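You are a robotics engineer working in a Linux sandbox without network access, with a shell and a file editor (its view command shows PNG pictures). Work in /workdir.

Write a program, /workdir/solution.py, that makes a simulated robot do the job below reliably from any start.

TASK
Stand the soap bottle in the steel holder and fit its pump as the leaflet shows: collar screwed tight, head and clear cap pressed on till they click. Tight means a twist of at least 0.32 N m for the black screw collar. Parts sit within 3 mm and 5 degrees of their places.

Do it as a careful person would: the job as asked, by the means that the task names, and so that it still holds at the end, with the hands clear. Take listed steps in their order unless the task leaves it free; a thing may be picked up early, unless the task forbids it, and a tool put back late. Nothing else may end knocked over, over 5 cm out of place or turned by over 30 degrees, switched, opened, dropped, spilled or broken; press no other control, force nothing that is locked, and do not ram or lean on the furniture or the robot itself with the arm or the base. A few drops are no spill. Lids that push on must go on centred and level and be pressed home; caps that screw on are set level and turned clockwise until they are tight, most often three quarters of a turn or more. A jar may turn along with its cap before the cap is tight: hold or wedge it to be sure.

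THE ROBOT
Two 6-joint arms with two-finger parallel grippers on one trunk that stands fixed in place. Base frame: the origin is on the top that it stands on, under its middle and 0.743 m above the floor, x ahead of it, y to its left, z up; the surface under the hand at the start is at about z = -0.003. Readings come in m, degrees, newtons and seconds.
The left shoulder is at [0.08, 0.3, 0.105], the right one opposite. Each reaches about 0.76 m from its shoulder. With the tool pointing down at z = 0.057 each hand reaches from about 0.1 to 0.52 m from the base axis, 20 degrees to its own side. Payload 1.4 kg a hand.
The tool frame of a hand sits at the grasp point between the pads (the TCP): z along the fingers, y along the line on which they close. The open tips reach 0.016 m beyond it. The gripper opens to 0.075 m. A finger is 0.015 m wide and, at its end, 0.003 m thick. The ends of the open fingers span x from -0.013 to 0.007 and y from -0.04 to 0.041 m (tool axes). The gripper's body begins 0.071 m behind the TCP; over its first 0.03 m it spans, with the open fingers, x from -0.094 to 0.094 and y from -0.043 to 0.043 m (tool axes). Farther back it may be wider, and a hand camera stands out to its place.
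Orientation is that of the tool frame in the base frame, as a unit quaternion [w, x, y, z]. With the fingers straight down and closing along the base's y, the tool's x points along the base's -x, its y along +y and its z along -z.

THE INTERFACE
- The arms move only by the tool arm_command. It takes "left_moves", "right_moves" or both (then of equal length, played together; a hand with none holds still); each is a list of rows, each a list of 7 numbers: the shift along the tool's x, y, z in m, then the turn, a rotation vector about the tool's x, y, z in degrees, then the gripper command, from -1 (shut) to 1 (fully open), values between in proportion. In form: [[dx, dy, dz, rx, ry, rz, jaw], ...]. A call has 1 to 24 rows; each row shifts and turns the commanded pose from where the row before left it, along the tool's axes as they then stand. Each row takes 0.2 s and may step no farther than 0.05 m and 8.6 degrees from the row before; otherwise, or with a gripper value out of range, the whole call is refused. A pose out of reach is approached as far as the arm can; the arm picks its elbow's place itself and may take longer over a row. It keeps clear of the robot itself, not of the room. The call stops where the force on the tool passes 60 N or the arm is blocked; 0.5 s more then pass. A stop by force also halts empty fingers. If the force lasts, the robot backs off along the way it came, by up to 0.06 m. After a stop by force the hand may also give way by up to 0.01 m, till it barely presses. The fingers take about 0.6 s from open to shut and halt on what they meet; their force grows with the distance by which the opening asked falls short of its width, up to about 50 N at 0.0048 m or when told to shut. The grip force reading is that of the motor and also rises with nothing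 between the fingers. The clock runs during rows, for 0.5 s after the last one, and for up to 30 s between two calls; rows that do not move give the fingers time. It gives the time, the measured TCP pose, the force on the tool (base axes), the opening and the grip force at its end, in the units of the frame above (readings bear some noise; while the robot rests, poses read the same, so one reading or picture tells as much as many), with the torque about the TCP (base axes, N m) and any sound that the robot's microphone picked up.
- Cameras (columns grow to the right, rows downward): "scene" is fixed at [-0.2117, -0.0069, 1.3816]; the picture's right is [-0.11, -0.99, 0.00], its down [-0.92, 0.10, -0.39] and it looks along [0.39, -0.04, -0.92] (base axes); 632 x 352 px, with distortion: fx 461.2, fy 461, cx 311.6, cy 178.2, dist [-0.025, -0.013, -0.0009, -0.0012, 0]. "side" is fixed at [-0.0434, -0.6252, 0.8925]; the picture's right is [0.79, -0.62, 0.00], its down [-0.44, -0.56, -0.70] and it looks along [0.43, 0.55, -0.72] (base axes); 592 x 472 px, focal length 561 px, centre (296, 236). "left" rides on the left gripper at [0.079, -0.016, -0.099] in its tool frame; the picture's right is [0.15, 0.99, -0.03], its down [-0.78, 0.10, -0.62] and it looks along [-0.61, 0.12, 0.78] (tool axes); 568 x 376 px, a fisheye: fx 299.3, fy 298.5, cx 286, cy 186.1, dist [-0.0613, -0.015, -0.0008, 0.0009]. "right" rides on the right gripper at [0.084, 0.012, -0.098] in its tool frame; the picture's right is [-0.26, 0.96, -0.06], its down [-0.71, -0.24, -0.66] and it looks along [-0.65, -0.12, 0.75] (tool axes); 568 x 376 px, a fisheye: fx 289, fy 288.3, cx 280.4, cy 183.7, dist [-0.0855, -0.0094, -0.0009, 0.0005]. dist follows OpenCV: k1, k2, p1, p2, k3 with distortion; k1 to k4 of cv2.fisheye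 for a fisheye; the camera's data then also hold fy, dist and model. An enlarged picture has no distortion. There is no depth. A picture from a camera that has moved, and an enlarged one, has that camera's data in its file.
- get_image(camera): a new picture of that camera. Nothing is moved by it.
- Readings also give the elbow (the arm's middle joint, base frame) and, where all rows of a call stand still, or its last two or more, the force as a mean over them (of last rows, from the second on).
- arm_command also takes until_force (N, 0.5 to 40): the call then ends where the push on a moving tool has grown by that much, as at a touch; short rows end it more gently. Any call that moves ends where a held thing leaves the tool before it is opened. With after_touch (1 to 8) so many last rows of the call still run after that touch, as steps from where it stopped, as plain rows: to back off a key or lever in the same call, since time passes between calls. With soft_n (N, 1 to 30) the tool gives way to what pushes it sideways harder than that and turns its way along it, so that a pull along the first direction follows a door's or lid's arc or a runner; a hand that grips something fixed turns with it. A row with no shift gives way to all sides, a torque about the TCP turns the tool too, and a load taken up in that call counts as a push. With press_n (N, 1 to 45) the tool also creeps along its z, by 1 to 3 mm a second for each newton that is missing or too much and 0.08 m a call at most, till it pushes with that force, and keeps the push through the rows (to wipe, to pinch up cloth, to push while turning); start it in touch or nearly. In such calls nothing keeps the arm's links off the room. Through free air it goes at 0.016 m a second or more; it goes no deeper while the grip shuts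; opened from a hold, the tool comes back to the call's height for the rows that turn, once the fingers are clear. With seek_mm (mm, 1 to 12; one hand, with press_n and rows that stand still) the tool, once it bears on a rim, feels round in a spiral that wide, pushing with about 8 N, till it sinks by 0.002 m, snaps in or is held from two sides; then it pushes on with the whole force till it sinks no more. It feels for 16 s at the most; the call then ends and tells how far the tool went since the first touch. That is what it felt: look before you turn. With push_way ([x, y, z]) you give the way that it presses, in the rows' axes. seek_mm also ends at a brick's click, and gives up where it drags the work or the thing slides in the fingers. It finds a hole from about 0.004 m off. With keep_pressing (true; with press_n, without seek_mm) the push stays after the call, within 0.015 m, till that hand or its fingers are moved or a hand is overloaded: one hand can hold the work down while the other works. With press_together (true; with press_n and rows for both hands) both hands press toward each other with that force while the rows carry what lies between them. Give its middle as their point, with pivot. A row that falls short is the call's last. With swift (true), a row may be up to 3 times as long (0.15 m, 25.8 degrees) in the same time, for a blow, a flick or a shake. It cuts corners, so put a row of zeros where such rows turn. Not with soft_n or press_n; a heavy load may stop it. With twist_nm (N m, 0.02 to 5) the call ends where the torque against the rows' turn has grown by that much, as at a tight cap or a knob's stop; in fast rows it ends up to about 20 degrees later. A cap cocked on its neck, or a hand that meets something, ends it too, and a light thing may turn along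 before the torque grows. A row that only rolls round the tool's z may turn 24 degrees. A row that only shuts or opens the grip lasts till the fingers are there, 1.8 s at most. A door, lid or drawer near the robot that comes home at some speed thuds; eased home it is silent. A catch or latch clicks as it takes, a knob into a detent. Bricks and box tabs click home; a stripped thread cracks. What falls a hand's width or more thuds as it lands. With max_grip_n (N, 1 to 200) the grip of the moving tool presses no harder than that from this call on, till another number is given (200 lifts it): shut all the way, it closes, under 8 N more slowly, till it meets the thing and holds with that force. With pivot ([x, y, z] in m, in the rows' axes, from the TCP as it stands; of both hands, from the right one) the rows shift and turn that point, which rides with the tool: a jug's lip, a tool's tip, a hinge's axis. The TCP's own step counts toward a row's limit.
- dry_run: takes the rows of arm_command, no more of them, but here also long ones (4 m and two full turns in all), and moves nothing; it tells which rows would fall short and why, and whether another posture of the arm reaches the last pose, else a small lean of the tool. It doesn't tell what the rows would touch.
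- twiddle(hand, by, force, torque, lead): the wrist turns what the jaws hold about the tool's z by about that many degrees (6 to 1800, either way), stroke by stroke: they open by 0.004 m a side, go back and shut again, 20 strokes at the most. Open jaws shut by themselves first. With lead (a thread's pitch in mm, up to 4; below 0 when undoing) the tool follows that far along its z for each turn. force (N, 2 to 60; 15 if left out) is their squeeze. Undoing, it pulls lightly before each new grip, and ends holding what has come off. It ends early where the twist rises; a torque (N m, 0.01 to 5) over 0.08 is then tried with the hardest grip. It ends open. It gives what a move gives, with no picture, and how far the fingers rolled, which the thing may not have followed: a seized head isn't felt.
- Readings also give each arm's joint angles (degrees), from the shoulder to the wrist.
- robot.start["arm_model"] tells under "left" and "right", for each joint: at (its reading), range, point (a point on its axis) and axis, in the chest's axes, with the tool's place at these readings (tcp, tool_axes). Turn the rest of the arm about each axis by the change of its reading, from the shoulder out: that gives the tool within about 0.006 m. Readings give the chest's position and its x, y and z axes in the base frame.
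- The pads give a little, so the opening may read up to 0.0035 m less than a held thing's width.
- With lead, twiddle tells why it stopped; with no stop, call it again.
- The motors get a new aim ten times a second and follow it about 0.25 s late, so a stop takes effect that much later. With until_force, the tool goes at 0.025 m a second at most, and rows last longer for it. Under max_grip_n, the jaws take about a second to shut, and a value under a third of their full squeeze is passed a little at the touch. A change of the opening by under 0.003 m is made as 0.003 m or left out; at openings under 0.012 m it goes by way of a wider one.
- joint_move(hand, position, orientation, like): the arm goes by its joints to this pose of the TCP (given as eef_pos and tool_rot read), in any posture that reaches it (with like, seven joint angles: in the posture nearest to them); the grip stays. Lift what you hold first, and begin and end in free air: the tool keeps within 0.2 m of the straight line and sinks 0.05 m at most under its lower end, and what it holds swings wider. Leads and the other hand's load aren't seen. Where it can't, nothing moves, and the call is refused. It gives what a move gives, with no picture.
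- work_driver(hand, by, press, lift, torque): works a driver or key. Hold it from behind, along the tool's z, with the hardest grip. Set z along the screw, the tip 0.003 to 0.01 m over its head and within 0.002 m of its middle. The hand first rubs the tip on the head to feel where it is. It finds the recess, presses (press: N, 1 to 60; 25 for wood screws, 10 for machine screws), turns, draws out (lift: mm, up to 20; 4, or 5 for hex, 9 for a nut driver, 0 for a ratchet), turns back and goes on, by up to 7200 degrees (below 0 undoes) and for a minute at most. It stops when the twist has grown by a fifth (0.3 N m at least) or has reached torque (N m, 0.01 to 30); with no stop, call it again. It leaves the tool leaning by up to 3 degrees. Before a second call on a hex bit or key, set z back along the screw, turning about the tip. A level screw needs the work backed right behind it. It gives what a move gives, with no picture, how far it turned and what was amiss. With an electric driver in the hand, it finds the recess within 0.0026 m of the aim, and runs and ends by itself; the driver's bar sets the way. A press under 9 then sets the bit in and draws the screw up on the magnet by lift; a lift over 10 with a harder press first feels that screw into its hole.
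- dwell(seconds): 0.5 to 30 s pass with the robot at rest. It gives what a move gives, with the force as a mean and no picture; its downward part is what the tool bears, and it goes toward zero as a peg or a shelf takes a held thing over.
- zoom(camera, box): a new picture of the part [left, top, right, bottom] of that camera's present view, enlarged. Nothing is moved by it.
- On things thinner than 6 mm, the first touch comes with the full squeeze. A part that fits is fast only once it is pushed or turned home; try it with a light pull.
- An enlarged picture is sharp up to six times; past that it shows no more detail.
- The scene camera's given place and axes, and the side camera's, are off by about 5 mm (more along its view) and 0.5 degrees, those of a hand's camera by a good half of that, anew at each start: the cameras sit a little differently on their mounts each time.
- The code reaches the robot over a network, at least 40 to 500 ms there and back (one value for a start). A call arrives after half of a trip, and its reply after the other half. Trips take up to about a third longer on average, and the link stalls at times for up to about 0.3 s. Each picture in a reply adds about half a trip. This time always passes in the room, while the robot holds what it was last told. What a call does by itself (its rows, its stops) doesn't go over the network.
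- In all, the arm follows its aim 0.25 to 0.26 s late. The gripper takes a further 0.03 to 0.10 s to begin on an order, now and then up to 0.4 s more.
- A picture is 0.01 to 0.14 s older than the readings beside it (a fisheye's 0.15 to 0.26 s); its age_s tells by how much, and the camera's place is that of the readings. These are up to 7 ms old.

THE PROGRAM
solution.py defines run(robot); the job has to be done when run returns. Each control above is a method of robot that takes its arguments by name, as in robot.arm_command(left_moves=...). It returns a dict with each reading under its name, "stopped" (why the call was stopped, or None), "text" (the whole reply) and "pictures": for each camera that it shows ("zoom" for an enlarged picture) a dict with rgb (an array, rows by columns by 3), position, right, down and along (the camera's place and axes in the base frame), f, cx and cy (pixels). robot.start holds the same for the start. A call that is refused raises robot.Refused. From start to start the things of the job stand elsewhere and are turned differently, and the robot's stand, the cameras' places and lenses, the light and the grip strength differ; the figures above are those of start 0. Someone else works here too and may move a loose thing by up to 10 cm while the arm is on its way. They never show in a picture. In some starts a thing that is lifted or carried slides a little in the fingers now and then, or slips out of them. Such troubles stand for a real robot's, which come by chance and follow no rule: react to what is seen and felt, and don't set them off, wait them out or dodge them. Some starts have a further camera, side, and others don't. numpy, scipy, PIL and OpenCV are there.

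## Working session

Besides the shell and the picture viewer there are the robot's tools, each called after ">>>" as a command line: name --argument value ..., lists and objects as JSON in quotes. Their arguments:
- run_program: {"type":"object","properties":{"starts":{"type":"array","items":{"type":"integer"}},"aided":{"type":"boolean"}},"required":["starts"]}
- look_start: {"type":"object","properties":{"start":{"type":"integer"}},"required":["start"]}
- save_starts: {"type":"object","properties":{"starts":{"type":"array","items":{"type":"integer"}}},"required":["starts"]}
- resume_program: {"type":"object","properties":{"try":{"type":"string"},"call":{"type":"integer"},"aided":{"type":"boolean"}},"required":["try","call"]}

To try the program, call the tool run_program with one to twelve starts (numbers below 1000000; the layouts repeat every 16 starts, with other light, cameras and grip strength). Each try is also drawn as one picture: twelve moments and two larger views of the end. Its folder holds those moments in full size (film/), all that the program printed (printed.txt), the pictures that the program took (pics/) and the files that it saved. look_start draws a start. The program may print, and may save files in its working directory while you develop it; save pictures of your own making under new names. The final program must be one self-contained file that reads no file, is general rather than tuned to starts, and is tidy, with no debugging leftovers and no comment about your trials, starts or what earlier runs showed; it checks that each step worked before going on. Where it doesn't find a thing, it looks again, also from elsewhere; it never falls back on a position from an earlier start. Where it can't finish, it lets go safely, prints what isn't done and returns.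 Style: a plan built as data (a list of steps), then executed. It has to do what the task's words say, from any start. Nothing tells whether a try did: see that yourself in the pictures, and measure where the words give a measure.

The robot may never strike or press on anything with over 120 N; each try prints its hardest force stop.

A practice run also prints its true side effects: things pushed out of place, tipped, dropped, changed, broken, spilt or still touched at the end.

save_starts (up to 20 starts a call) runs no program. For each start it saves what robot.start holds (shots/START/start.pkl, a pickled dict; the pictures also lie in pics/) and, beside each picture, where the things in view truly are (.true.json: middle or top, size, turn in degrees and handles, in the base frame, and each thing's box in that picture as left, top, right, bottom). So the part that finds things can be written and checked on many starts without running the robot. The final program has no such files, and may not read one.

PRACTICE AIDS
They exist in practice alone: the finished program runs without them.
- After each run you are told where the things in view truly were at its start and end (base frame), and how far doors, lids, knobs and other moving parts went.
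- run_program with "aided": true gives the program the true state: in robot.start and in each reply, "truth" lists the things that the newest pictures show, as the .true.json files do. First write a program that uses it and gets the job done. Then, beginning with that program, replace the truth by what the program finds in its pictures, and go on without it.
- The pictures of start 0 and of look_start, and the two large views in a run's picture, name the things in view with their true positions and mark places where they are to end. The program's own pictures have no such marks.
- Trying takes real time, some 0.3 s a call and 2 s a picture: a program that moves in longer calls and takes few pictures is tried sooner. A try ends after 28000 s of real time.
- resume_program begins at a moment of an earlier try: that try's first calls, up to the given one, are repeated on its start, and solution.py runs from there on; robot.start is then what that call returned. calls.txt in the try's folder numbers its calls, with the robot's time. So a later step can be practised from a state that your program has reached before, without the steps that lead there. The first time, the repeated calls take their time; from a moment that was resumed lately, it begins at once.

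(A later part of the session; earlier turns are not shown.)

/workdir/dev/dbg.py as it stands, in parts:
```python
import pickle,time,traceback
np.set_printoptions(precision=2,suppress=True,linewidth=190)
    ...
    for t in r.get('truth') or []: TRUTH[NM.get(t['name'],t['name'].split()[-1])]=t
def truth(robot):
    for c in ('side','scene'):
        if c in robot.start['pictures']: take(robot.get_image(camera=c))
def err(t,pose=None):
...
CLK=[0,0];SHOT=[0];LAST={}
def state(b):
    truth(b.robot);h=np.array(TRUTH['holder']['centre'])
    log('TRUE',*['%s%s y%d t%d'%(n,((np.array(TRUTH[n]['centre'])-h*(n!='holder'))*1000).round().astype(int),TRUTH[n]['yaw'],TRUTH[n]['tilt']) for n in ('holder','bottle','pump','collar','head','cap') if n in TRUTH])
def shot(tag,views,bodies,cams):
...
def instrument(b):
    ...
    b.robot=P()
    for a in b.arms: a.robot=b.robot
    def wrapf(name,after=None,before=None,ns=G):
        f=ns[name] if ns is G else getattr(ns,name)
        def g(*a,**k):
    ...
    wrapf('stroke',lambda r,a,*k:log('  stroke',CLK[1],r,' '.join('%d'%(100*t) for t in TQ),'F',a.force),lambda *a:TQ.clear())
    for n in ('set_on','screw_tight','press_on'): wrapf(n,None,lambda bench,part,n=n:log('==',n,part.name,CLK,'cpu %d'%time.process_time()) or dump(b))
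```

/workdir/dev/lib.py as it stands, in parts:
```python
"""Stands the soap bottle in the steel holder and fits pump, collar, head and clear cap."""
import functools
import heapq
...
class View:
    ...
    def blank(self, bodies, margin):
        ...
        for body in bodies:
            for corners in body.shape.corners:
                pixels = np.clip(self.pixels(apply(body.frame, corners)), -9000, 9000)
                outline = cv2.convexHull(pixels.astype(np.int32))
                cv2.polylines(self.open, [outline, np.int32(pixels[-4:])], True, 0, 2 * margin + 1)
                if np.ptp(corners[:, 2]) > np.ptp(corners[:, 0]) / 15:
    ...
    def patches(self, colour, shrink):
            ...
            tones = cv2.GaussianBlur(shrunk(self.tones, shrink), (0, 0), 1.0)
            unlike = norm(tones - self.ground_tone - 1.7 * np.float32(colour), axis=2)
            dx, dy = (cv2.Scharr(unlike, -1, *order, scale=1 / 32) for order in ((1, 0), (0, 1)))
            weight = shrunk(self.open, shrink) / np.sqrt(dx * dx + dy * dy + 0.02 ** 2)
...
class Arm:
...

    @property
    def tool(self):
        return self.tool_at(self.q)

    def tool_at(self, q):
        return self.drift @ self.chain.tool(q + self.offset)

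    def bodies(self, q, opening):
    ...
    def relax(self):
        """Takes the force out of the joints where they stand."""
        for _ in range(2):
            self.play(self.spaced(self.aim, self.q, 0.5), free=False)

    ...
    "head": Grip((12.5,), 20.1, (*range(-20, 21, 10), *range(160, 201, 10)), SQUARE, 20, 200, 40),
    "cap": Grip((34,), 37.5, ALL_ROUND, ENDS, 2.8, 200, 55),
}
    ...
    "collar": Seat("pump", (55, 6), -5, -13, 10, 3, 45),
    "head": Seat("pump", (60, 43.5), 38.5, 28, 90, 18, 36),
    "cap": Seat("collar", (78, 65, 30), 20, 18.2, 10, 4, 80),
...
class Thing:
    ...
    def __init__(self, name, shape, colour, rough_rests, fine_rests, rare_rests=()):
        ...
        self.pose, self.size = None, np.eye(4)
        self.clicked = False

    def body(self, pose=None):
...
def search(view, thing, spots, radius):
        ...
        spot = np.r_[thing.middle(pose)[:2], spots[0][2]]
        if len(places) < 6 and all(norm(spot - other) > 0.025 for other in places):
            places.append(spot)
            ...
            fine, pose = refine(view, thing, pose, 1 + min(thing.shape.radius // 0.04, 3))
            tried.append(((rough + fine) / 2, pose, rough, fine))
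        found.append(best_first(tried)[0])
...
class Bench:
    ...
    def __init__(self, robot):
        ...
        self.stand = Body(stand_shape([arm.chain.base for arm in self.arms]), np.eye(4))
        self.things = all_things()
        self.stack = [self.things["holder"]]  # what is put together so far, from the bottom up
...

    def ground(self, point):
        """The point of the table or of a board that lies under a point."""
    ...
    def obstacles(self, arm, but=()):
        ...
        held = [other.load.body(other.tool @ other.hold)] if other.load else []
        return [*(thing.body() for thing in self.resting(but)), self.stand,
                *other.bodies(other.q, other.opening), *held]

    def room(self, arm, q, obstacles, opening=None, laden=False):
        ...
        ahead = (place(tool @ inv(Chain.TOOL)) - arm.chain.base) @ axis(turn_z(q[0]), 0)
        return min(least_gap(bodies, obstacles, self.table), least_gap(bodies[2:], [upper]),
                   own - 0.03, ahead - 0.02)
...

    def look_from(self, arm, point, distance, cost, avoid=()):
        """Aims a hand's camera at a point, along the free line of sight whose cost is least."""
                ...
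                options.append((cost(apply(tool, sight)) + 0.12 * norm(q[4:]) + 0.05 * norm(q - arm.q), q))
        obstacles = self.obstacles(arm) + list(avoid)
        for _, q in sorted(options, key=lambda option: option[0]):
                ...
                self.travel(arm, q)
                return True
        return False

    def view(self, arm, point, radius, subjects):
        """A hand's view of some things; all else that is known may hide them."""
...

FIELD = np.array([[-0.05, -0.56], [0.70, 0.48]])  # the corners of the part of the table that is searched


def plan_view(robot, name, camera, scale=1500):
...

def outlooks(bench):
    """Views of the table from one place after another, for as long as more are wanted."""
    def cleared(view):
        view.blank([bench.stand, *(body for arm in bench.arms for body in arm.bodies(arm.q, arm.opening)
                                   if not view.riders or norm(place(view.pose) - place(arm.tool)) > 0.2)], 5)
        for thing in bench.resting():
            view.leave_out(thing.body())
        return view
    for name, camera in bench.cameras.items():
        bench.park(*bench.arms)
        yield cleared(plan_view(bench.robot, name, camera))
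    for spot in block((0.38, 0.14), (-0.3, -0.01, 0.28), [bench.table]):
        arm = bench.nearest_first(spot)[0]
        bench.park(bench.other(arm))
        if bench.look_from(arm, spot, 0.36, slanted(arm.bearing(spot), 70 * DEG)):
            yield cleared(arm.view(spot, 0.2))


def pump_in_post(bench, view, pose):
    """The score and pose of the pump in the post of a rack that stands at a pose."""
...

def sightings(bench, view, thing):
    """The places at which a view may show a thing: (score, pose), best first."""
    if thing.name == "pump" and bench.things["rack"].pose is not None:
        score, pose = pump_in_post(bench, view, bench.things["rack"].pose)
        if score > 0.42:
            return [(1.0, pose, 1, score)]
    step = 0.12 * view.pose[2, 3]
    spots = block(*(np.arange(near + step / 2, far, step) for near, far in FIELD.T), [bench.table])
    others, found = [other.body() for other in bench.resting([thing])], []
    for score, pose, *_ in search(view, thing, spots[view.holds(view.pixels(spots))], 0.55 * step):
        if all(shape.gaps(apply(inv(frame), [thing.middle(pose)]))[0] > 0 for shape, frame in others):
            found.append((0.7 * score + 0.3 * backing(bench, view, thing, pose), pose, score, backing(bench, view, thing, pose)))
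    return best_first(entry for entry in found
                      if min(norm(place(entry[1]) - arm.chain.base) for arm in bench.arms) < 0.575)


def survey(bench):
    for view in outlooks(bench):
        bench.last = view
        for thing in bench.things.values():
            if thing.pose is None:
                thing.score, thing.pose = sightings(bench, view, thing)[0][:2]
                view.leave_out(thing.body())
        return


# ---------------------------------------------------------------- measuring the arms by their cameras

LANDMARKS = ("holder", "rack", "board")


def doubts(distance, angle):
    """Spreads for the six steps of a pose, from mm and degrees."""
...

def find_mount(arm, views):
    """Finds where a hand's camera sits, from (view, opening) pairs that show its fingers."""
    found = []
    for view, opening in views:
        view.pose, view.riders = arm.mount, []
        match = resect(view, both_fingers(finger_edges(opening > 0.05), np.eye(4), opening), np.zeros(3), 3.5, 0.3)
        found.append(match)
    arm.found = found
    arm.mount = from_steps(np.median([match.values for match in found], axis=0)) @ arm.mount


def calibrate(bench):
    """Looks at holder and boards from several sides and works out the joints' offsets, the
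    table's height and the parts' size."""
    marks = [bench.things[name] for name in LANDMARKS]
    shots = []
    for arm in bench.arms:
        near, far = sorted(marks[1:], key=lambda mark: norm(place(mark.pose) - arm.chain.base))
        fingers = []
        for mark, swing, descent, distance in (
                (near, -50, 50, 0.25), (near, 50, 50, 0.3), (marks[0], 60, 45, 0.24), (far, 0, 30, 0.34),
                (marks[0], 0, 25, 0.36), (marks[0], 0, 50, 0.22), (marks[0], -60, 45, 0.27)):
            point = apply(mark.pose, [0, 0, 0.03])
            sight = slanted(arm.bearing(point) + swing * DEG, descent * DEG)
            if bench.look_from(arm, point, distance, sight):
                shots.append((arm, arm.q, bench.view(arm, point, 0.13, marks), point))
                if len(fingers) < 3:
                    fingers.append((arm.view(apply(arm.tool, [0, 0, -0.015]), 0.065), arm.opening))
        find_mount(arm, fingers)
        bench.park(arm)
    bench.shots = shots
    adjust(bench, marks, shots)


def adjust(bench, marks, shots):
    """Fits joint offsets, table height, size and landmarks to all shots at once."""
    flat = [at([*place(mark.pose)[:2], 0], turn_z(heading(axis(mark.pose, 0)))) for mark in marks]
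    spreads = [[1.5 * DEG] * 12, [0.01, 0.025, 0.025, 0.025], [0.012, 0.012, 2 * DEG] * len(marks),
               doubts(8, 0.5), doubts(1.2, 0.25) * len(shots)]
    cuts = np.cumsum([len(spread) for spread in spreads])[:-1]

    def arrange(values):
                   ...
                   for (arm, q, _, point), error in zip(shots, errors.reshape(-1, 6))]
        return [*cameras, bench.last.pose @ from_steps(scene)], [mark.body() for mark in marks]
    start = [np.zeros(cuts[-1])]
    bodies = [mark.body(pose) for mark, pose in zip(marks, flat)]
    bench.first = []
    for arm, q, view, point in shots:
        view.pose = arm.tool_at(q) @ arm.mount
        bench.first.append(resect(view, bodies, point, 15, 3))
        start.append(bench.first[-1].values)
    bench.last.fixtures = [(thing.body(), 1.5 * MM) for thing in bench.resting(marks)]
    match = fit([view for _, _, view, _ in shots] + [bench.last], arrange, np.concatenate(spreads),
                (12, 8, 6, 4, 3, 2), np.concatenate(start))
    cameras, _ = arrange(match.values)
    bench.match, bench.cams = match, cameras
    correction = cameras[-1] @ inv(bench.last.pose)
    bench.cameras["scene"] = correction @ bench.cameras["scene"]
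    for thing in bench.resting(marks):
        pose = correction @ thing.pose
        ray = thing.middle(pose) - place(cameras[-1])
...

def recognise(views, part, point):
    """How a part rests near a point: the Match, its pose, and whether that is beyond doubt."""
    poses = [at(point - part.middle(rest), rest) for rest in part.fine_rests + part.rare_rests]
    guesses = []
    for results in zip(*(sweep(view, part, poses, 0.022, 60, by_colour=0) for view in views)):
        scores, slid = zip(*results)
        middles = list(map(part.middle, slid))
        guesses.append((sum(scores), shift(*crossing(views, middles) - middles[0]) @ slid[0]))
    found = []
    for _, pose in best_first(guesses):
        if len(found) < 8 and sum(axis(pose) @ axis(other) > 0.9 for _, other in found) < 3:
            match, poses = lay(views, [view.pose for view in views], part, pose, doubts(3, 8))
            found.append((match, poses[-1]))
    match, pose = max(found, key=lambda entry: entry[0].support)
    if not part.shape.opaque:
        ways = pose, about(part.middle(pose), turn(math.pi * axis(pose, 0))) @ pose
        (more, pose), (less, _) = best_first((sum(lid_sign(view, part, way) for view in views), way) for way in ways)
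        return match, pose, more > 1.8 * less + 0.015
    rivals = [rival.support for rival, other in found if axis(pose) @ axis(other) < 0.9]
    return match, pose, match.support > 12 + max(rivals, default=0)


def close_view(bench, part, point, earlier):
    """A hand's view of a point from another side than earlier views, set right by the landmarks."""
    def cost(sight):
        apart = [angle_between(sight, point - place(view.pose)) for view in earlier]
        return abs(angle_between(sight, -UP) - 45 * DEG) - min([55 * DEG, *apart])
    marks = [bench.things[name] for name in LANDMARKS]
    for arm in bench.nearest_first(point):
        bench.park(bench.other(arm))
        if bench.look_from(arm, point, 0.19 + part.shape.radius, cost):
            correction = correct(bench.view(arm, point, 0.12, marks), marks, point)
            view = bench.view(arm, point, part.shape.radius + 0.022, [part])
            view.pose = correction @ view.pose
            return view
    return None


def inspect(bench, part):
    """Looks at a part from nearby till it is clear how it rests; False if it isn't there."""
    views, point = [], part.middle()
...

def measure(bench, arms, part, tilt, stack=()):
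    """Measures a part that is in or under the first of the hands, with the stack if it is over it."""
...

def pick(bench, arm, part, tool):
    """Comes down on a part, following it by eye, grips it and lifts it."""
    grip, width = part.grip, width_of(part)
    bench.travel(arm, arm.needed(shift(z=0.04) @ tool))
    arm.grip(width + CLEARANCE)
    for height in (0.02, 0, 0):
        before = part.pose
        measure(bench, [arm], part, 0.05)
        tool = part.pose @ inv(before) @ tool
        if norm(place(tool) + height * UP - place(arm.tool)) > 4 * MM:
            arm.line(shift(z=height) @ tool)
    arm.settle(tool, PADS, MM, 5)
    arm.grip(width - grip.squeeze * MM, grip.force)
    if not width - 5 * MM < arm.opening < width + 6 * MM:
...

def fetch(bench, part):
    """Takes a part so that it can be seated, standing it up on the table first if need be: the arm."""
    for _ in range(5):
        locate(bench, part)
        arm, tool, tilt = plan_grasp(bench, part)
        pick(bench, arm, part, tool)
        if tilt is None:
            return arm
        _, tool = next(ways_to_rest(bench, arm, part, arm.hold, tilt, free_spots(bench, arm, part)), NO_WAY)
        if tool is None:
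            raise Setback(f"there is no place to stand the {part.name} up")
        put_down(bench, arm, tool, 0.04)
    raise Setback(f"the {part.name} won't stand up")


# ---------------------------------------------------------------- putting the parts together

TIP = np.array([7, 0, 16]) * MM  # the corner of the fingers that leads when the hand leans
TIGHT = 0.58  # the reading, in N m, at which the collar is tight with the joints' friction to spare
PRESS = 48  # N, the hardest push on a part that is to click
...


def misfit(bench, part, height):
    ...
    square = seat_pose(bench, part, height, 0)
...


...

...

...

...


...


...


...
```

>>> resume_program --try "035_start3" --call 573 --aided true

```text
start 3: the program ran to its end; ended at 836 s after 170 calls; force stops 0; side effects: none; picture: runs/036_start3/film.png
truly, at the start (base frame, m): steel holder middle [0.347, -0.025, 0.01], turned -172.0 degrees; hand soap bottle middle [0.398, 0.126, 0.054], turned -74.0 degrees; foaming pump middle [0.379, 0.215, 0.074], turned -2.0 degrees; black screw collar middle [0.324, -0.324, 0.014], turned -112.0 degrees; white pump head middle [0.385, -0.228, 0.004], turned 2.0 degrees; clear cap middle [0.188, -0.305, 0.012], turned 0.0 degrees; pump leaflet middle [0.533, -0.291, 0.135], turned -95.0 degrees; bottle board middle [0.336, 0.181, 0.048], turned -89.0 degrees; cap board middle [0.31, -0.314, -0.002], turned -89.0 degrees
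truly, at the end (base frame, m): steel holder middle [0.345, -0.024, 0.01], turned 177.0 degrees; hand soap bottle middle [0.345, -0.023, 0.057], turned 177.0 degrees; foaming pump middle [0.346, -0.023, 0.081], turned -59.0 degrees; black screw collar middle [0.345, -0.023, 0.11], turned -2.0 degrees; white pump head middle [0.385, -0.228, 0.004], turned 2.0 degrees; clear cap middle [0.188, -0.305, 0.012], turned 0.0 degrees; cap board middle [0.31, -0.314, -0.002], turned -89.0 degrees
```

```bash
cd /workdir && cut -c1-200 runs/036_start3/log.txt | grep -v "meas\|gripped"
```

```text
restored [-0.12 -0.05  0.17 -0.17 -0.01  0.04]
restored [ 0.31  0.03 -0.05  0.11 -0.31  0.13]
== screw_tight collar [0, 573] cpu 0
 screw left arc 66 helper [ 72.  25.  38. -21. -55. -50.]
  push 589 28  F [-0.9 -0.3 30.7]
stroke 1 ('hold 175 bot 0 pump 125 collar 183', 0.11, 0.081) {'name': 'black screw collar', 'centre': [0.343, -0.023, 0.11], 'size': [0.037, 0.037, 0.026], 'yaw': -2.0, 'tilt': 0, 'foot_top_z': [0.097
2 Tz 0.10 F [ 3.9 -4.5  0.9] hold 175 bot -1 pump 125 collar 183 0.11 0.081
4 Tz 0.34 F [-2.2 -0.4 -0.2] hold 175 bot -2 pump 125 collar 183 0.11 0.081
6 Tz 0.53 F [-6.1  3.5 -0.2] hold 175 bot -2 pump 124 collar 182 0.11 0.081
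8 Tz 0.64 F [-5.2  3.9 -0.1] hold 174 bot -2 pump 125 collar 182 0.11 0.081
stroke 2 ('hold 174 bot 0 pump 125 collar 182', 0.11, 0.082) {'name': 'black screw collar', 'centre': [0.343, -0.021, 0.11], 'size': [0.037, 0.037, 0.026], 'yaw': -4.0, 'tilt': 1, 'foot_top_z': [0.097
2 Tz 0.18 F [-5.9  5.  -0.1] hold 174 bot -1 pump 125 collar 182 0.11 0.082
4 Tz 0.39 F [ 0.1 -2.4 -0.1] hold 174 bot -1 pump 125 collar 181 0.11 0.082
6 Tz 0.71 F [-2.2 -1.7  1.3] hold 174 bot -1 pump 124 collar 181 0.11 0.082
8 Tz 0.69 F [-2.8 -0.4  0.6] hold 174 bot -2 pump 124 collar 180 0.11 0.082
10 Tz 0.69 F [-5.3  2.2 -0.9] hold 173 bot -2 pump 125 collar 180 0.11 0.082
12 Tz 0.69 F [-6.9  3.   0.3] hold 172 bot -2 pump 124 collar 179 0.11 0.082
14 Tz 0.76 F [-2.1 -2.4  0.4] hold 171 bot -2 pump 125 collar 178 0.11 0.082
16 Tz 0.76 F [-9.3  6.5 -0.9] hold 169 bot -1 pump 124 collar 177 0.11 0.082
18 Tz 0.76 F [-5.1  2.   0.3] hold 168 bot -2 pump 124 collar 177 0.11 0.082
20 Tz 0.81 F [-2.2 -1.4  0.8] hold 167 bot -2 pump 124 collar 176 0.111 0.082
22 Tz 0.75 F [-10.2   7.8  -1.8] hold 165 bot -1 pump 123 collar 175 0.111 0.082
24 Tz 0.76 F [-4.5  2.6  0.2] hold 163 bot -1 pump 123 collar 175 0.111 0.082
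26 Tz 0.80 F [-3.4 -2.  -0.2] hold 161 bot -1 pump 124 collar 175 0.111 0.082
28 Tz 0.73 F [ 0.9 -4.  -0.4] hold 160 bot -1 pump 124 collar 175 0.111 0.082
30 Tz 0.81 F [-1.8 -2.8  0.3] hold 158 bot -1 pump 123 collar 174 0.111 0.082
stroke 3 ('hold 158 bot 0 pump 123 collar 174', 0.11, 0.082) {'name': 'black screw collar', 'centre': [0.337, -0.022, 0.11], 'size': [0.037, 0.037, 0.026], 'yaw': -28.0, 'tilt': 1, 'foot_top_z': [0.09
2 Tz -0.18 F [ 2.  -1.7 -0.2] hold 158 bot 1 pump 123 collar 174 0.11 0.082
4 Tz -0.41 F [ 4.6 -5.   1. ] hold 159 bot 1 pump 124 collar 175 0.11 0.082
6 Tz -0.37 F [ 2.7 -2.6  1.8] hold 159 bot 2 pump 124 collar 175 0.11 0.082
8 Tz -0.38 F [ 3.6 -3.4  1. ] hold 161 bot 2 pump 123 collar 174 0.11 0.082
10 Tz -0.47 F [-2.1  3.6 -0.3] hold 162 bot 3 pump 123 collar 175 0.11 0.082
12 Tz -0.42 F [-2.   3.3 -1.3] hold 164 bot 2 pump 124 collar 175 0.11 0.082
14 Tz -0.48 F [-0.1  1.9 -0.2] hold 166 bot 2 pump 124 collar 176 0.11 0.082
16 Tz -0.52 F [0.2 0.8 1.1] hold 167 bot 2 pump 124 collar 176 0.11 0.082
18 Tz -0.56 F [-0.3  3.1 -1.6] hold 169 bot 2 pump 124 collar 176 0.11 0.082
20 Tz -0.45 F [ 5.7 -5.3  3.1] hold 170 bot 3 pump 124 collar 176 0.11 0.082
22 Tz -0.48 F [ 4.4 -2.7  1.2] hold 172 bot 2 pump 124 collar 177 0.11 0.082
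24 Tz -0.42 F [1.1 0.2 0.5] hold 174 bot 2 pump 124 collar 177 0.11 0.082
26 Tz -0.46 F [ 0.4  2.  -0.5] hold 175 bot 2 pump 125 collar 178 0.11 0.082
28 Tz -0.45 F [ 0.7  1.7 -0.4] hold 177 bot 2 pump 124 collar 178 0.111 0.082
30 Tz -0.39 F [-0.6  3.5  0.7] hold 177 bot 2 pump 124 collar 181 0.111 0.082
TRUE holder[345 -24  10] y177 t0 bottle[ 0  1 47] y177 t0 pump[ 1  1 71] y-59 t0 collar[  0   1 100] y-2 t0 head[  40 -204   -6] y2 t90 cap[-157 -281    2] y0 t90
```

```bash
cd /workdir && grep "^stroke 1" runs/036_start3/log.txt | cut -c150-600; grep -l "Tz\|torq" runs/01[0-6]*/log.txt runs/01[0-6]*/printed.txt 2>/dev/null | head; grep "meas" runs/036_start3/log.txt | cut -c1-130
```

```text
.026], 'yaw': -2.0, 'tilt': 0, 'foot_top_z': [0.097, 0.123]}
runs/014_start10/log.txt
  meas 593 collar #1 sc [0.6] [0.66] side 1.1 z -11.9 tilt 0.2 spin 0.0 P105.79 hold [10.6 -3.5 51.6]
  meas 596 collar #2 sc [0.6] [0.73] side 1.4 z -12.5 tilt 0.7 spin 0.0 P105.70 hold [0.3 2.3 6.6]
  meas 619 collar #3 sc [0.59] [0.76] side 1.2 z -12.7 tilt 1.0 spin 0.0 P105.66 hold [ 0.5 -0.3  5.7]
  meas 676 collar #4 sc [0.62] [0.75] side 1.8 z -12.3 tilt 0.8 spin 0.0 P105.69 hold [ 3.7 -7.1  7. ]
  meas 734 collar #5 sc [0.56] [0.58] side 1.9 z -12.8 tilt 2.0 spin 0.0 P105.64 hold [15.7 -0.8 56.5]
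```

```bash
cd /workdir
python3 - <<'EOF'
import sys; sys.path.insert(0,'dev')
from ed import *
sub('00','import functools','import contextlib\nimport functools')
# view
sub('30','''            for corners in body.shape.corners:
                pixels''','''            for corners in body.shape.corners:
                if apply(inv(self.pose) @ body.frame, corners)[:, 2].min() < 0.02:
                    continue
                pixels''')
sub('30','''            unlike = norm(tones - self.ground_tone - 1.7 * np.float32(colour), axis=2)
''','''            vivid = np.float32(2.6 * np.array(colour) - 0.9 * np.mean(colour))
            unlike = norm(tones - self.ground_tone - vivid, axis=2)
''')
# shapes
sub('40','''def holder_shape():''','''def joined(bodies):
    """One shape for bodies that stand on the axis of the first."""
    whole = Shape()
    for shape, frame in bodies:
        pose = inv(bodies[0].frame) @ frame
        whole.edge(apply(pose, shape.points) / MM, shape.tangents @ pose[:3, :3].T)
        whole.walls += [wall + [0, pose[2, 3]] for wall in shape.walls]
        for corners in shape.corners:
            whole.solid(apply(pose, corners) / MM)
    return whole


def holder_shape():''')
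open('src/40_shape.py','a').write('''

def fence_shape():
    """The bounds that the arms keep within, since walls may stand close round the table."""
    shape = Shape().solid(block((620, 900), (-900, 900), (0, 900)))
    for side in (1, -1):
        shape.solid(block((-900, 900), (side * 660, side * 900), (0, 900)))
    return shape
''')
# things
sub('60','''            tried.append(((rough + fine) / 2, pose, rough, fine))''','''            tried.append(((rough + fine) / 2, pose))''')
sub('60','len(places) < 6','len(places) < 8')
sub('60','''"cap": Grip((34,), 37.5, ALL_ROUND, ENDS, 2.8, 200, 55)''','''"cap": Grip((34,), 37.5, ALL_ROUND, ENDS, 2.8, 8, 55)''')
# bench
sub('70','''        self.things = all_things()''','''        self.fence = Body(fence_shape(), np.eye(4))
        self.things = all_things()''')
sub('70','''self.resting(but)), self.stand,
''','''self.resting(but)), self.stand, self.fence,
''')
sub('70','''    def ground(self, point):''','''    @property
    def floor(self):
        """The height that the arms keep above: the table's, or that of a thing which may be anywhere."""
        return self.table + max((np.ptp(thing.heights(np.eye(4))) + 0.01 for thing in self.things.values()
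                                 if thing.pose is None and thing.name != "leaflet"), default=0)

    def ground(self, point):''')
sub('70','least_gap(bodies, obstacles, self.table)','least_gap(bodies, obstacles, self.floor)')
# survey
cut('75','def outlooks','def pump_in_post','''def outlooks(bench):
    """Views of the table from one place after another, for as long as more are wanted."""
    def cleared(view):
        view.blank([bench.stand, *(body for arm in bench.arms for body in arm.bodies(arm.q, arm.opening))], 5)
        for thing in bench.resting():
            view.leave_out(thing.body())
        return view
    for name, camera in bench.cameras.items():
        bench.park(*bench.arms)
        yield cleared(plan_view(bench.robot, name, camera))
    for spot in block((0.38, 0.14), (-0.3, -0.01, 0.28), [bench.table]):
        arm = bench.nearest_first(spot)[0]
        bench.park(bench.other(arm))
        if bench.look_from(arm, spot, (0.36, 0.42), slanted(arm.bearing(spot), 70 * DEG)):
            yield cleared(arm.view(spot, 0.2))


''')
cut('75','def sightings',None,'''def sightings(bench, view, thing):
    """The poses in which a view may show a thing, the likeliest first."""
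    if thing.name == "pump" and bench.things["rack"].pose is not None:
        score, pose = pump_in_post(bench, view, bench.things["rack"].pose)
        if score > 0.42:
            yield pose
    step = 0.12 * view.pose[2, 3]
    spots = block(*(np.arange(near + step / 2, far, step) for near, far in FIELD.T), [bench.table])
    others, found = [other.body() for other in bench.resting([thing])], []
    for score, pose in search(view, thing, spots[view.holds(view.pixels(spots))], 0.55 * step):
        if (all(shape.gaps(apply(inv(frame), [thing.middle(pose)]))[0] > 0 for shape, frame in others)
                and any(norm(place(pose) - arm.chain.base) < 0.575 for arm in bench.arms)
                and all(norm(place(pose) - point) > 0.03 for point in thing.not_at)):
            found.append((0.7 * score + 0.3 * backing(bench, view, thing, pose), pose))
    yield from (pose for score, pose in best_first(found) if score > 0.3)


def survey(bench):
    """Looks for all things, from one outlook after another till the landmarks are among those found."""
    views = outlooks(bench)
    while missing := [name for name in LANDMARKS if bench.things[name].pose is None]:
        view = next(views, None)
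        if view is None:
            raise Setback(f"the {missing[0]} is nowhere to be seen")
        for thing in bench.things.values():
            if thing.pose is None:
                thing.pose = next(sightings(bench, view, thing), None)
                if thing.pose is not None:
                    view.leave_out(thing.body())
''')
sub('75','''that is searched
''','''that is searched
LANDMARKS = ("holder", "rack", "board")
''')
sub('60','''        self.clicked = False
''','''        self.not_at = []  # places at which it seemed to be from afar, but isn't
        self.clicked = False
''')
# look_from with several distances
cut('70','    def look_from','        obstacles = self.obstacles(arm) + list(avoid)','''    def look_from(self, arm, point, distances, cost, avoid=()):
        """Aims a hand's camera at a point, along the free line of sight whose cost is least.

        It takes the first of the distances that it can; False if there is none.
        """
        lens, options = place(arm.mount), []
        arm.grip(arm.WIDEST)
        sight = unit([0.02, 0, 0.016] - lens)
        for swing, lean, roll in itertools.product(range(-120, 121, 15), range(0, 76, 15), range(-90, 91, 45)):
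            tool = hand_pose((0, 0, 0), arm.bearing(point) + swing * DEG, lean * DEG, roll * DEG)
            q = arm.joints(at(point - apply(tool, lens + distances[0] * sight), tool), 3 * DEG)
            if q is not None:
                options.append((cost(apply(tool, sight)) + 0.12 * norm(q[4:]) + 0.05 * norm(q - arm.q), q))
''')
sub('70','''                return True
        return False

    def view''','''                return True
        return len(distances) > 1 and self.look_from(arm, point, distances[1:], cost, avoid)

    def view''')
sub('88','''    placed = any(bench.look_from(helper, point, distance, cost, swept) for distance in (0.24, 0.3, 0.37, 0.19))
    return [arm, helper] if placed else [arm]''','''    return [arm, helper] if bench.look_from(helper, point, (0.24, 0.3, 0.37, 0.19), cost, swept) else [arm]''')
# calib
sub('80','''LANDMARKS = ("holder", "rack", "board")


''','')
cut('80','def find_mount','def adjust','''def find_mount(arm, views):
    """Finds where a hand's camera sits, from views that show its wide open fingers."""
    found = []
    for view in views:
        view.pose, view.riders = arm.mount, []
        fingers = both_fingers(finger_edges(), np.eye(4), arm.opening)
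        found.append(resect(view, fingers, np.zeros(3), 3.5, 0.3).values)
    arm.mount = from_steps(np.median(found, axis=0)) @ arm.mount


def calibrate(bench):
    """Looks at holder and boards from several sides and works out the joints' offsets, the
    table's height and the parts' size."""
    survey(bench)
    marks = [bench.things[name] for name in LANDMARKS]
    shots = []
    for arm in bench.arms:
        near, far = sorted(marks[1:], key=lambda mark: norm(place(mark.pose) - arm.chain.base))
        fingers = []
        bench.park(bench.other(arm))
        for mark, swing, descent, distance in (
                (near, -50, 50, 0.25), (near, 50, 50, 0.3), (marks[0], 60, 45, 0.24), (far, 0, 30, 0.34),
                (marks[0], 0, 25, 0.36), (marks[0], 0, 50, 0.22), (marks[0], -60, 45, 0.27)):
            point = apply(mark.pose, [0, 0, 0.03])
            sight = slanted(arm.bearing(point) + swing * DEG, descent * DEG)
            if bench.look_from(arm, point, (distance, distance + 0.07), sight):
                shots.append((arm, arm.q, bench.view(arm, point, 0.13, marks), point))
                if len(fingers) < 3:
                    fingers.append(arm.view(apply(arm.tool, [0, 0, -0.015]), 0.065))
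        if len(fingers) < 3:
            raise Setback(f"the {arm.name} hand gets too few views of holder and boards")
        find_mount(arm, fingers)
    bench.park(*bench.arms)
    overview = plan_view(bench.robot, "scene", bench.cameras["scene"])
    overview.fixtures = [(thing.body(), 1.5 * MM) for thing in bench.resting(marks)]
    correction = adjust(bench, marks, shots, overview)
    bench.cameras["scene"] = correction @ bench.cameras["scene"]
    for thing in bench.resting(marks):
        pose = correction @ thing.pose
        ray = thing.middle(pose) - place(bench.cameras["scene"])
        if thing.name == "pump" and thing.tilt < 45 * DEG:
            sink = pose[2, 3] - bench.table - POST[2] * MM * bench.scale
        else:
            sink = thing.heights(pose)[0] - bench.ground(thing.middle(pose))[2]
        thing.pose = shift(*-ray * sink / ray[2]) @ pose
    for name in GRIPS:
        bench.things[name].size = scaled(bench.scale)


''')
sub('80','''def adjust(bench, marks, shots):
    """Fits joint offsets, table height, size and landmarks to all shots at once."""''','''def adjust(bench, marks, shots, overview):
    """Fits joint offsets, table height, size and landmarks to all shots at once.

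    Gives the correction for the camera of the overview.
    """''')
sub('80','bench.last.pose @ from_steps(scene)','overview.pose @ from_steps(scene)')
cut('80','    bench.first = []',None,'''    for arm, q, view, point in shots:
        view.pose = arm.chain.tool(q) @ arm.mount
        start.append(resect(view, bodies, point, 15, 3).values)
    match = fit([view for _, _, view, _ in shots] + [overview], arrange, np.concatenate(spreads),
                (12, 8, 6, 4, 3, 2), np.concatenate(start))
    cameras, _ = arrange(match.values)
    for mark, scores in zip(marks, np.sort(match.scores[:-1].T)):
        if scores[-2] < 0.42:
            mark.not_at.append(place(mark.pose))
            mark.pose = None
            raise Setback(f"the {mark.name} isn't where it seemed to be")
    return cameras[-1] @ inv(overview.pose)
''')
cut('40','def finger_edges','def both_fingers','''def finger_edges():
    """The edges of an open finger that its hand's camera sees against the background."""
    shape = Shape().line((7, 3.14, 13), (7, 7.02, -9), 12).line((7, 9.98, -18), (7.1, 23.2, -50), 20)
    shape.line((4, 0.1, 15.1), (-3, 0.1, 15.1), 8).line((-6.6, -0.2, 12), (-31.3, 0.9, -15), 20)
    return shape.line((6.1, 0.3, 16), (6.1, 1.9, 16), 4)


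''')
# inspect
cut('82','def recognise','def measure','''def recognise(views, part, point):
    """How a part rests near a point: the Match, its pose, and whether that is beyond doubt."""
    def fitted(pose):
        match, poses = lay(views, [view.pose for view in views], part, pose, doubts(3, 8))
        return match.support, match, poses[-1]

    def both_ways(pose):
        return pose, about(part.middle(pose), turn(math.pi * axis(pose, 0))) @ pose

    def best_spin(pose):
        spins = (pose @ turn_z(spin * DEG) for spin in range(0, 360, 12))
        return max(spins, key=lambda spun: sum(edge_scores(view, [part.body(spun)], 3, 2).max() for view in views))
    poses = [at(point - part.middle(rest), rest) for rest in part.fine_rests + part.rare_rests]
    guesses, found = [], []
    for results in zip(*(sweep(view, part, poses, 0.022, 60, by_colour=0) for view in views)):
        scores, slid = zip(*results)
        middles = list(map(part.middle, slid))
        guesses.append((sum(scores), shift(*crossing(views, middles) - middles[0]) @ slid[0]))
    for _, pose in best_first(guesses):
        if len(found) < 8 and sum(axis(pose) @ axis(other) > 0.9 for *_, other in found) < 3:
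            found.append(fitted(pose))
    found += [fitted(best_spin(way)) for way in both_ways(best_first(found)[0][2])]
    support, match, pose = best_first(found)[0]
    if not part.shape.opaque:
        (more, pose), (less, _) = best_first((sum(lid_sign(view, part, way) for view in views), way)
                                             for way in both_ways(pose))
        return match, pose, more > 1.8 * less + 0.015
    return match, pose, all(support > 12 + rival for rival, _, other in found if axis(pose) @ axis(other) < 0.9)


def close_view(bench, part, point, earlier):
    """A hand's view of a point from another side than earlier views, set right by the landmarks."""
    def cost(sight):
        apart = [angle_between(sight, point - place(view.pose)) for view in earlier]
        return abs(angle_between(sight, -UP) - 45 * DEG) - min([55 * DEG, *apart])
    marks = [bench.things[name] for name in LANDMARKS if name != part.name]
    for arm in bench.nearest_first(point):
        bench.park(bench.other(arm))
        if bench.look_from(arm, point, part.shape.radius + np.array([0.19, 0.26]), cost):
            correction = correct(bench.view(arm, point, 0.12, marks), marks, point)
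            view = bench.view(arm, point, part.shape.radius + 0.022, [part])
            view.pose = correction @ view.pose
            return view
    return None


def inspect(bench, part):
    """Looks at a part from nearby till it is clear how it rests; False if it isn't there."""
    views, point, seen = [], part.middle(), False
    while len(views) < 4 and (view := close_view(bench, part, point, views)):
        views.append(view)
        if len(views) > 1:
            match, pose, sure = recognise(views[-3:], part, point)
            seen = match.scores[-1].max() > 0.3 and match.score > 0.38
            if seen:
                point = part.middle(pose)
                sunk = bench.ground(point)[2] - part.heights(pose)[0]
                part.pose = shift(z=sunk * (0 < sunk < 4 * MM)) @ pose
                if sure:
                    return True
            elif match.scores.max() < 0.38 or len(views) > 2:
                return False
    return seen and match.score > 0.45


def locate(bench, part):
    """Finds a part where it was last seen, or else wherever a camera shows it now."""
    if part.pose is not None and inspect(bench, part):
        return
    part.pose = None
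    for view in outlooks(bench):
        for part.pose in itertools.islice(sightings(bench, view, part), 3):
            if inspect(bench, part):
                return
        part.pose = None
    if part.seat and bench.stack[-1].name in (part.seat.base, "collar", "head"):
        part.pose = shift(*bench.things[part.seat.base].on_axis(part.seat.rest))  # the next place to look
    raise Setback(f"the {part.name} is nowhere to be seen")


def locate_stack(bench):
    """Finds the holder anew, with all that stands in it."""
    holder, things = bench.stack[0], bench.things
    whole = Thing(holder.name, joined([thing.body() for thing in bench.stack]), holder.colour,
                  holder.rough_rests, holder.fine_rests)
    whole.pose, whole.size = holder.pose, holder.size
    bench.things = {thing.name: thing for thing in (*things.values(), whole) if thing not in bench.stack}
    try:
        locate(bench, whole)
    finally:
        bench.things = things
    turned = turn_z(wrap(heading(axis(inv(holder.pose) @ whole.pose, 0)), 90 * DEG))
    moved = shift(*(whole.middle() - whole.middle(holder.pose))[:2]) @ about(place(holder.pose), turned)
    for thing in bench.stack:
        thing.pose = moved @ thing.pose


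''')
# grasp
cut('85','def pick','    arm.settle(tool, PADS, MM, 5)','''def pick(bench, arm, part, tool):
    """Comes down on a part, following it by eye, grips it and lifts it."""
    grip, width = part.grip, width_of(part)
    heights = [0.04] * int(part.heights()[1] - tool[2, 3] > 0.02) + [0.02, 0, 0]
    bench.travel(arm, arm.needed(arm.above(tool, heights[0] + 0.025)))
    arm.grip(width + CLEARANCE)
    for height in heights:
        before = part.pose
        measure(bench, [arm], part, 0.05)
        tool = part.pose @ inv(before) @ tool
        if norm(place(tool) + height * UP - place(arm.tool)) > 4 * MM:
            arm.line(shift(z=height) @ tool)
''')
cut('85','def fetch',None,'''def fetch(bench, part):
    """Takes a located part so that it can be seated, standing it up first if need be: the arm."""
    for _ in range(5):
        arm, tool, tilt = plan_grasp(bench, part)
        pick(bench, arm, part, tool)
        if tilt is None:
            return arm
        _, tool = next(ways_to_rest(bench, arm, part, arm.hold, tilt, free_spots(bench, arm, part)), NO_WAY)
        if tool is None:
            raise Setback(f"there is no place to stand the {part.name} up")
        put_down(bench, arm, tool, 0.04)
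        locate(bench, part)
    raise Setback(f"the {part.name} won't stand up")


def still_holds(arm):
    """Feels whether a hand's load is still between its fingers."""
    width, kept = width_of(arm.load), arm.width
    arm.grip(min(kept, width - 12 * MM), arm.load.grip.force)
    there = arm.opening > width - 8 * MM
    arm.grip(kept, arm.load.grip.force)
    return there


def put_back(bench, arm):
    """Puts a hand's load where it was taken from, or else on any free spot."""
    part = arm.load
    lift, spots = part.grip.lift * MM, free_spots(bench, arm, part)
    ways = [choices(bench, arm, [(0, arm.source @ inv(arm.hold))], lift, width_of(part), [part], DEG)]
    ways += [ways_to_rest(bench, arm, part, arm.hold, tilt * DEG, spots) for tilt in (0, 90, 180)]
    for height, options in zip((lift, 0.04, 0.04, 0.04), ways):
        for _, tool in options:
            return put_down(bench, arm, tool, height)
    raise Setback(f"there is no place to put the {part.name} down")


def stand_down(bench):
    """After a setback: frees both hands, puts down what they hold and parks them."""
    for arm in bench.arms:
        arm.relax()
        if arm.load and not still_holds(arm):
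            arm.load.pose, arm.load = None, None
        if not arm.load and arm.opening > arm.width + 3 * MM:
            arm.grip(arm.opening + CLEARANCE)
    for arm in sorted(bench.arms, key=lambda arm: -arm.tool[2, 3]):
        with contextlib.suppress(Setback):
            for _ in range(6):
                if bench.room(arm, arm.q, bench.obstacles(arm), laden=True) < 0.012:
                    arm.rise(0.025)
    for arm in bench.arms:
        if arm.load:
            bench.park(bench.other(arm))
            put_back(bench, arm)
    bench.park(*bench.arms)
''')
EOF
cat > src/95_plan.py <<'EOF'
# ---------------------------------------------------------------- the plan

def raise_hands(bench):
    """Lifts both hands straight up, clear of whatever stands beside them."""
    for arm, height in itertools.product(bench.arms, (0.15, 0.21)):
        if arm.tool[2, 3] < height - 0.01:
            arm.rise(height - arm.tool[2, 3])


Step = namedtuple("Step", "aim action parts")
PLAN = [
    Step("raise the hands", raise_hands, []),
    Step("find the things on the table", survey, []),
    Step("measure the arms by their cameras", calibrate, []),
    Step("find the clear cap", locate, ["cap"]),
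    Step("find the head", locate, ["head"]),
    Step("find the collar", locate, ["collar"]),
    Step("stand the bottle in the holder", set_on, ["bottle"]),
    Step("put the pump into the bottle", set_on, ["pump"]),
    Step("set the collar on the neck", set_on, ["collar"]),
    Step("screw the collar tight", screw_tight, ["collar"]),
    Step("set the head on the pump", set_on, ["head"]),
    Step("press the head till it clicks", press_on, ["head"]),
    Step("set the clear cap on the collar", set_on, ["cap"]),
    Step("press the clear cap till it clicks", press_on, ["cap"]),
]
TRIES = 6


def carry_out(bench, step):
    """Tries a step till it has worked; after each setback the hands are freed. False if it never does."""
    troubles = Setback, bench.robot.Refused, np.linalg.LinAlgError, cv2.error
    for attempt in range(TRIES):
        try:
            if attempt:
                stand_down(bench)
                if step.parts:
                    locate_stack(bench)
            step.action(bench, *(bench.things[name] for name in step.parts))
            return True
        except troubles as trouble:
            print(f"Setback in the step '{step.aim}': {trouble}.")
    with contextlib.suppress(*troubles):
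        stand_down(bench)
    return False


def run(robot):
    bench = Bench(robot)
    for number, step in enumerate(PLAN):
        if not carry_out(bench, step):
            print("Not done: " + "; ".join(step.aim for step in PLAN[number:]) + ".")
            return
    print("The bottle stands in its holder with pump, collar, head and cap fitted.")
EOF
```

```text
(no output)
```

```bash
cd /workdir && python3 - <<'EOF'
import sys; sys.path.insert(0,'dev')
from ed import *
cut('82','    if part.seat and bench.stack[-1]','    raise Setback(f"the {part.name} is nowhere','')
sub('85','''            arm.load.pose, arm.load = None, None
''','''            part, arm.load = arm.load, None
            seat = seat_pose(bench, part, part.seat.rest, 0)
            part.pose = seat if norm(place(seat - arm.tool @ arm.hold)[:2]) < 0.02 else None
''')
sub('88','''    bench.stack.append(part)


def set_on(bench, part):
    """Fetches a part, lowers it into its seat under the eyes of both hands, and lets it go there."""
    seat, arm = part.seat, fetch(bench, part)
''','''    bench.stack.append(part)
    bench.park(*bench.arms)


def onlookers(bench, point):
    """Brings both hands' cameras to bear on a point: the arms that see it."""
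    arms = [arm for other in bench.arms for arm in watch(bench, other, point, [])[1:]]
    if not arms:
        raise Setback("no hand can look at the bottle")
    return arms


def set_on(bench, part):
    """Fetches a part, lowers it into its seat under the eyes of both hands, and lets it go there."""
    seat = part.seat
    locate(bench, part)
    if misfit(bench, part, seat.rest)[0] < 6 * MM:  # it is there already, and may sit as it should
        with contextlib.suppress(Setback):
            confirm(bench, onlookers(bench, part.middle()), part, seat.home, seat.rest)
            return
    arm = fetch(bench, part)
''')
sub('88','''    confirm(bench, arms, part, seat.home, seat.rest)
    bench.park(*arms)
''','''    confirm(bench, arms, part, seat.home, seat.rest)
''')
sub('88','''part.seat.home, part.seat.home)
    bench.park(*arms)
''','''part.seat.home, part.seat.home)
''')
sub('88','''    gap = 0.5 * width_of(part) - 5 * MM
''','''    if part.clicked:
        return
    gap = 0.5 * width_of(part) - 5 * MM
''')
cut('88','    for _ in range(2):\n        if part.clicked:','def thread_arc','''    for height in (8 * MM, 3 * MM):
        measure(bench, arms, part, 2, bench.stack[:-1])
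        tool = shift(*part.top + height * UP - apply(tool, TIP)) @ tool
        arm.line(tool)
    arm.settle(tool, TIP)
    arm.line(shift(z=-3 * MM) @ tool, free=False)
    part.clicked = arm.push(part.top, PRESS)
    arm.relax()
    arm.line(shift(z=0.015) @ tool)
    part.pose = shift(z=-misfit(bench, part, part.seat.home)[1]) @ part.pose
    confirm(bench, arms, part, part.seat.home, part.seat.home - (not part.clicked))


''')
sub('88','''    part.clicked = arm.push(place(part.pose), seat.push)
''','''    part.clicked = arm.push(place(part.pose), seat.push)
    if part.clicked:
        arm.hold = inv(arm.tool) @ shift(z=-misfit(bench, part, seat.home)[1]) @ part.pose
''')
sub('60','''38.5, 28, 90, 18, 36)''','''38.5, 28, 90, 48, 36)''')
sub('88','''TIGHT = 0.58  # the reading, in N m, at which the collar is tight with the joints' friction to spare''','''TIGHT = 0.46  # N m by which the twist is made to grow; the collar needs 0.32''')
cut('88','def stroke','def screw_tight','''def stroke(arm, centre, angle, readings):
    """Turns what the hand grips clockwise by up to an angle, ever more gently; True if it is tight.

    The twist is counted from the usual one among the readings, which is mostly the joints' friction.
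    """
    start, turned, strained = arm.tool, 0.0, []
    usual, twist = min(np.median(readings), 0.25), 0.0
    while turned < angle and twist < TIGHT:
        step = np.clip((TIGHT - twist) / 0.055, 2, 9) * DEG
        arm.follow([arm.needed(about(centre, turn_z(-turned - step * share)) @ start) for share in (0.5, 1)],
                   free=False)
        turned, twist = turned + step, arm.torque[2] - usual
        readings.append(arm.torque[2])
        strained += [twist] * int(twist > 0.2)
        if len(strained) > 10:
            if np.median(strained[-5:]) < 0.35:
                raise Setback("the holder turns along with the collar")
            return True
    return twist >= TIGHT


''')
cut('88','    back, tight = arc[middle::-1], False',None,'''    back, readings, tight = arc[middle::-1], [0.12], 0
    for _ in range(int(2000 * DEG / (arc[0] - arc[-1]))):
        arm.follow([arm.needed(on_collar(facing)) for facing in back])
        measure(bench, [arm], collar, 1, bench.stack[:-1])
        arm.settle(on_collar(arc[0]), PADS, MM, 5)
        arm.grip(0)
        tight = tight + 1 if stroke(arm, collar.middle(), arc[0] - arc[-1] - 6 * DEG, readings) else 0
        arm.relax()
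        arm.grip(width_of(collar) + CLEARANCE)
        back = [facing for facing in arc[::-1] if wrap(facing - heading(-axis(arm.tool, 0)) - 1.5) > -1.6] or arc[:1]
        if tight == 2:
            break
    arm.rise(0.045)
    helper.relax()
    helper.line(over_holder)
    if tight < 2:
        raise Setback("the collar turns without getting tight")
    confirm(bench, [arm], collar, collar.seat.home, collar.seat.home)
''')
sub('88','''    """Turns the collar, stroke by stroke, till it is tight; the other hand holds the holder down."""''','''    """Turns the collar till two strokes running find it tight; the other hand holds the holder down."""''')
sub('95','''    Step("set the head''','''    Step("see how the holder stands now", locate_stack, []),
    Step("set the head''')
# confirm must not drop a part from the stack for good
cut('88','def confirm','def onlookers','''def confirm(bench, arms, part, low, high):
    """Looks whether a part sits straight, between two heights; if so, it is part of the stack."""
    below = [thing for thing in bench.stack if thing is not part]
    measure(bench, arms, part, 3, below)
    beside, above, tilt, spin = misfit(bench, part, low)
    if beside > 2.6 * MM or not -1.5 < above / MM < high - low + 1.5 or max(tilt, abs(spin)) > 4.7 * DEG:
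        raise Setback(f"the {part.name} sits {beside / MM:.1f} mm aside, {above / MM:.1f} mm high "
                      f"and {max(tilt, abs(spin)) / DEG:.0f} degrees off")
    part.pose = at(place(part.pose), align(axis(part.pose), UP) @ part.pose)
    bench.stack = [*below, part]
    bench.park(*bench.arms)


''')
EOF
cat > dev/x18.py <<'EOF'
_carry=carry_out
def print(*a): log('SETBACK' if 'Setback' in a[0] else 'PRINT',CLK[1],*a,[x.name for x in traceback.extract_tb(sys.exc_info()[2]) if x.name!='g'][1:])
def carry_out(b,step):
    if not hasattr(b,'inst'): b.inst=1;instrument(b);take(b.robot.start)
    try: r=_carry(b,step)
    except Exception: log('Error',traceback.format_exc()[-1500:]);r=False
    if step.action.__name__ in('set_on','screw_tight','press_on'): state(b)
    return r
EOF
python3 - <<'EOF'
import sys; sys.path.insert(0,'/workdir/dev')
from ed import *
D='/workdir/dev/dbg.py'
sub(D,'import pickle,time,traceback','import pickle,time,traceback,sys')
sub(D,"""    for n in ('set_on','screw_tight','press_on'): wrapf(n,None,lambda bench,part,n=n:log('==',n,part.name,CLK,'cpu %d'%time.process_time()) or dump(b))
""","""    for n in ('set_on','screw_tight','press_on'): wrapf(n,None,lambda bench,part,n=n:log('==',n,part.name,CLK,'cpu %d'%time.process_time()) or dump(b))
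    wrapf('fit',lambda r,views,*a:len(views)>6 and log('calib',len(views),np.sort(r.scores[:-1].T)[:,-2],r.scores[-1],'least',r.scores.max(1).min()))
    wrapf('survey',lambda r,b:truth(b.robot) or log('survey',CLK,*[err(t) for t in b.things.values()]))
    wrapf('inspect',lambda r,b,t:r or log(' not there',t.name,CLK[1]))
    wrapf('plan_view',lambda r,rob,name,cam:log(' planview',name,CLK[1]) or keep('plan%d'%CLK[1],r.rgb))
    wrapf('stand_down',lambda r,b:log(' stood down',CLK[1]) or state(b))
    PLAN[:]=[s._replace(action=G[s.action.__name__]) for s in PLAN]
""")
sub(D,"""def state(b):
    truth(b.robot);""","""def state(b):
    if not TRUTH: return
    truth(b.robot);""")
sub(D,"""def truth(robot):
""","""def truth(robot):
    if not TRUTH: return
""")
sub('/workdir/dev/s.sh','FAILED','not there\\|PRINT\\|^calib')
sub('/workdir/dev/mock.py',"""        for a in b.arms:
            a.rise(.03);a.rise(.06)
""","        raise_hands(b)\n")
EOF
./build.sh dev/dbg.py dev/x18.py && time dev/par.sh dev/mock.py $(seq 0 15)
```

```text
0 |bot L11 |pum L29 |col R18 |sc R180 w0 l66 FAIL the collar sits 0.0 mm aside, -4.1 mm high and 0 degrees off ['screw_tight', 'confirm'] rows 940 9s
1 |bot L18 |pum L36 |col R18 |sc R180 w0 l66 FAIL the collar sits 0.0 mm aside, -4.0 mm high and 0 degrees off ['screw_tight', 'confirm'] rows 953 9s
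2 |bot L12 |pum L29 |col R18 |sc L120 w72 l49 FAIL the collar sits 0.0 mm aside, -3.8 mm high and 0 degrees off ['screw_tight', 'confirm'] rows 868 10s
3 |bot L11 |pum L29 |col R18 |sc R60 w0 l58 FAIL the collar sits 0.0 mm aside, -4.0 mm high and 0 degrees off ['screw_tight', 'confirm'] rows 801 10s
4 |bot L11 |pum L29 |col R12 |sc R180 w0 l66 FAIL the collar sits 0.0 mm aside, -4.0 mm high and 0 degrees off ['screw_tight', 'confirm'] rows 993 10s
5 |bot L11 |pum L29 |col R11 |sc R108 w0 l66 FAIL the collar sits 0.0 mm aside, -4.0 mm high and 0 degrees off ['screw_tight', 'confirm'] rows 867 8s
6 |bot L18 |pum L36 |col R18 |sc R180 w0 l66 FAIL the collar sits 0.0 mm aside, -4.1 mm high and 0 degrees off ['screw_tight', 'confirm'] rows 984 11s
7 |bot L29 |pum L42 |col R12 |sc R102 w0 l66 FAIL the collar sits 0.0 mm aside, -3.8 mm high and 0 degrees off ['screw_tight', 'confirm'] rows 840 7s
8 |bot L11 |pum L24 |col R12 |sc R180 w0 l66 FAIL the collar sits 0.0 mm aside, -3.9 mm high and 0 degrees off ['screw_tight', 'confirm'] rows 908 8s
9 |bot L18 |pum L36 |col (narrow) R17 |sc FAIL the hands can't get at the collar and the holder together ['screw_tight', 'h', 'plan_screwing'] rows 661 9s
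10 |bot L12 |pum L24 |col R12 |sc L180 w48 l58 FAIL the collar sits 0.0 mm aside, -4.0 mm high and 0 degrees off ['screw_tight', 'confirm'] rows 975 9s
11 |bot L18 |pum L36 |col R18 |sc R180 w0 l66 FAIL the collar sits 0.0 mm aside, -4.1 mm high and 0 degrees off ['screw_tight', 'confirm'] rows 944 11s
12 |bot L11 |pum L24 |col R24 |sc R108 w0 l66 FAIL the collar sits 0.0 mm aside, -4.1 mm high and 0 degrees off ['screw_tight', 'confirm'] rows 854 9s
13 |bot L11 |pum L24 |col R30 |sc L180 w6 l49 FAIL the collar sits 0.0 mm aside, -4.1 mm high and 0 degrees off ['screw_tight', 'confirm'] rows 999 9s
14 |bot (narrow) L24 |pum R42 |col R18 |sc R156 w0 l66 FAIL the collar sits 0.0 mm aside, -3.8 mm high and 0 degrees off ['screw_tight', 'confirm'] rows 990 10s
15 |bot L11 |pum L36 MONO |col R11 |sc R180 w0 l66 FAIL the collar sits 0.0 mm aside, -4.2 mm high and 0 degrees off ['screw_tight', 'confirm'] rows 950 8s
real	1m19.439s
user	2m34.207s
sys	0m0.143s
```

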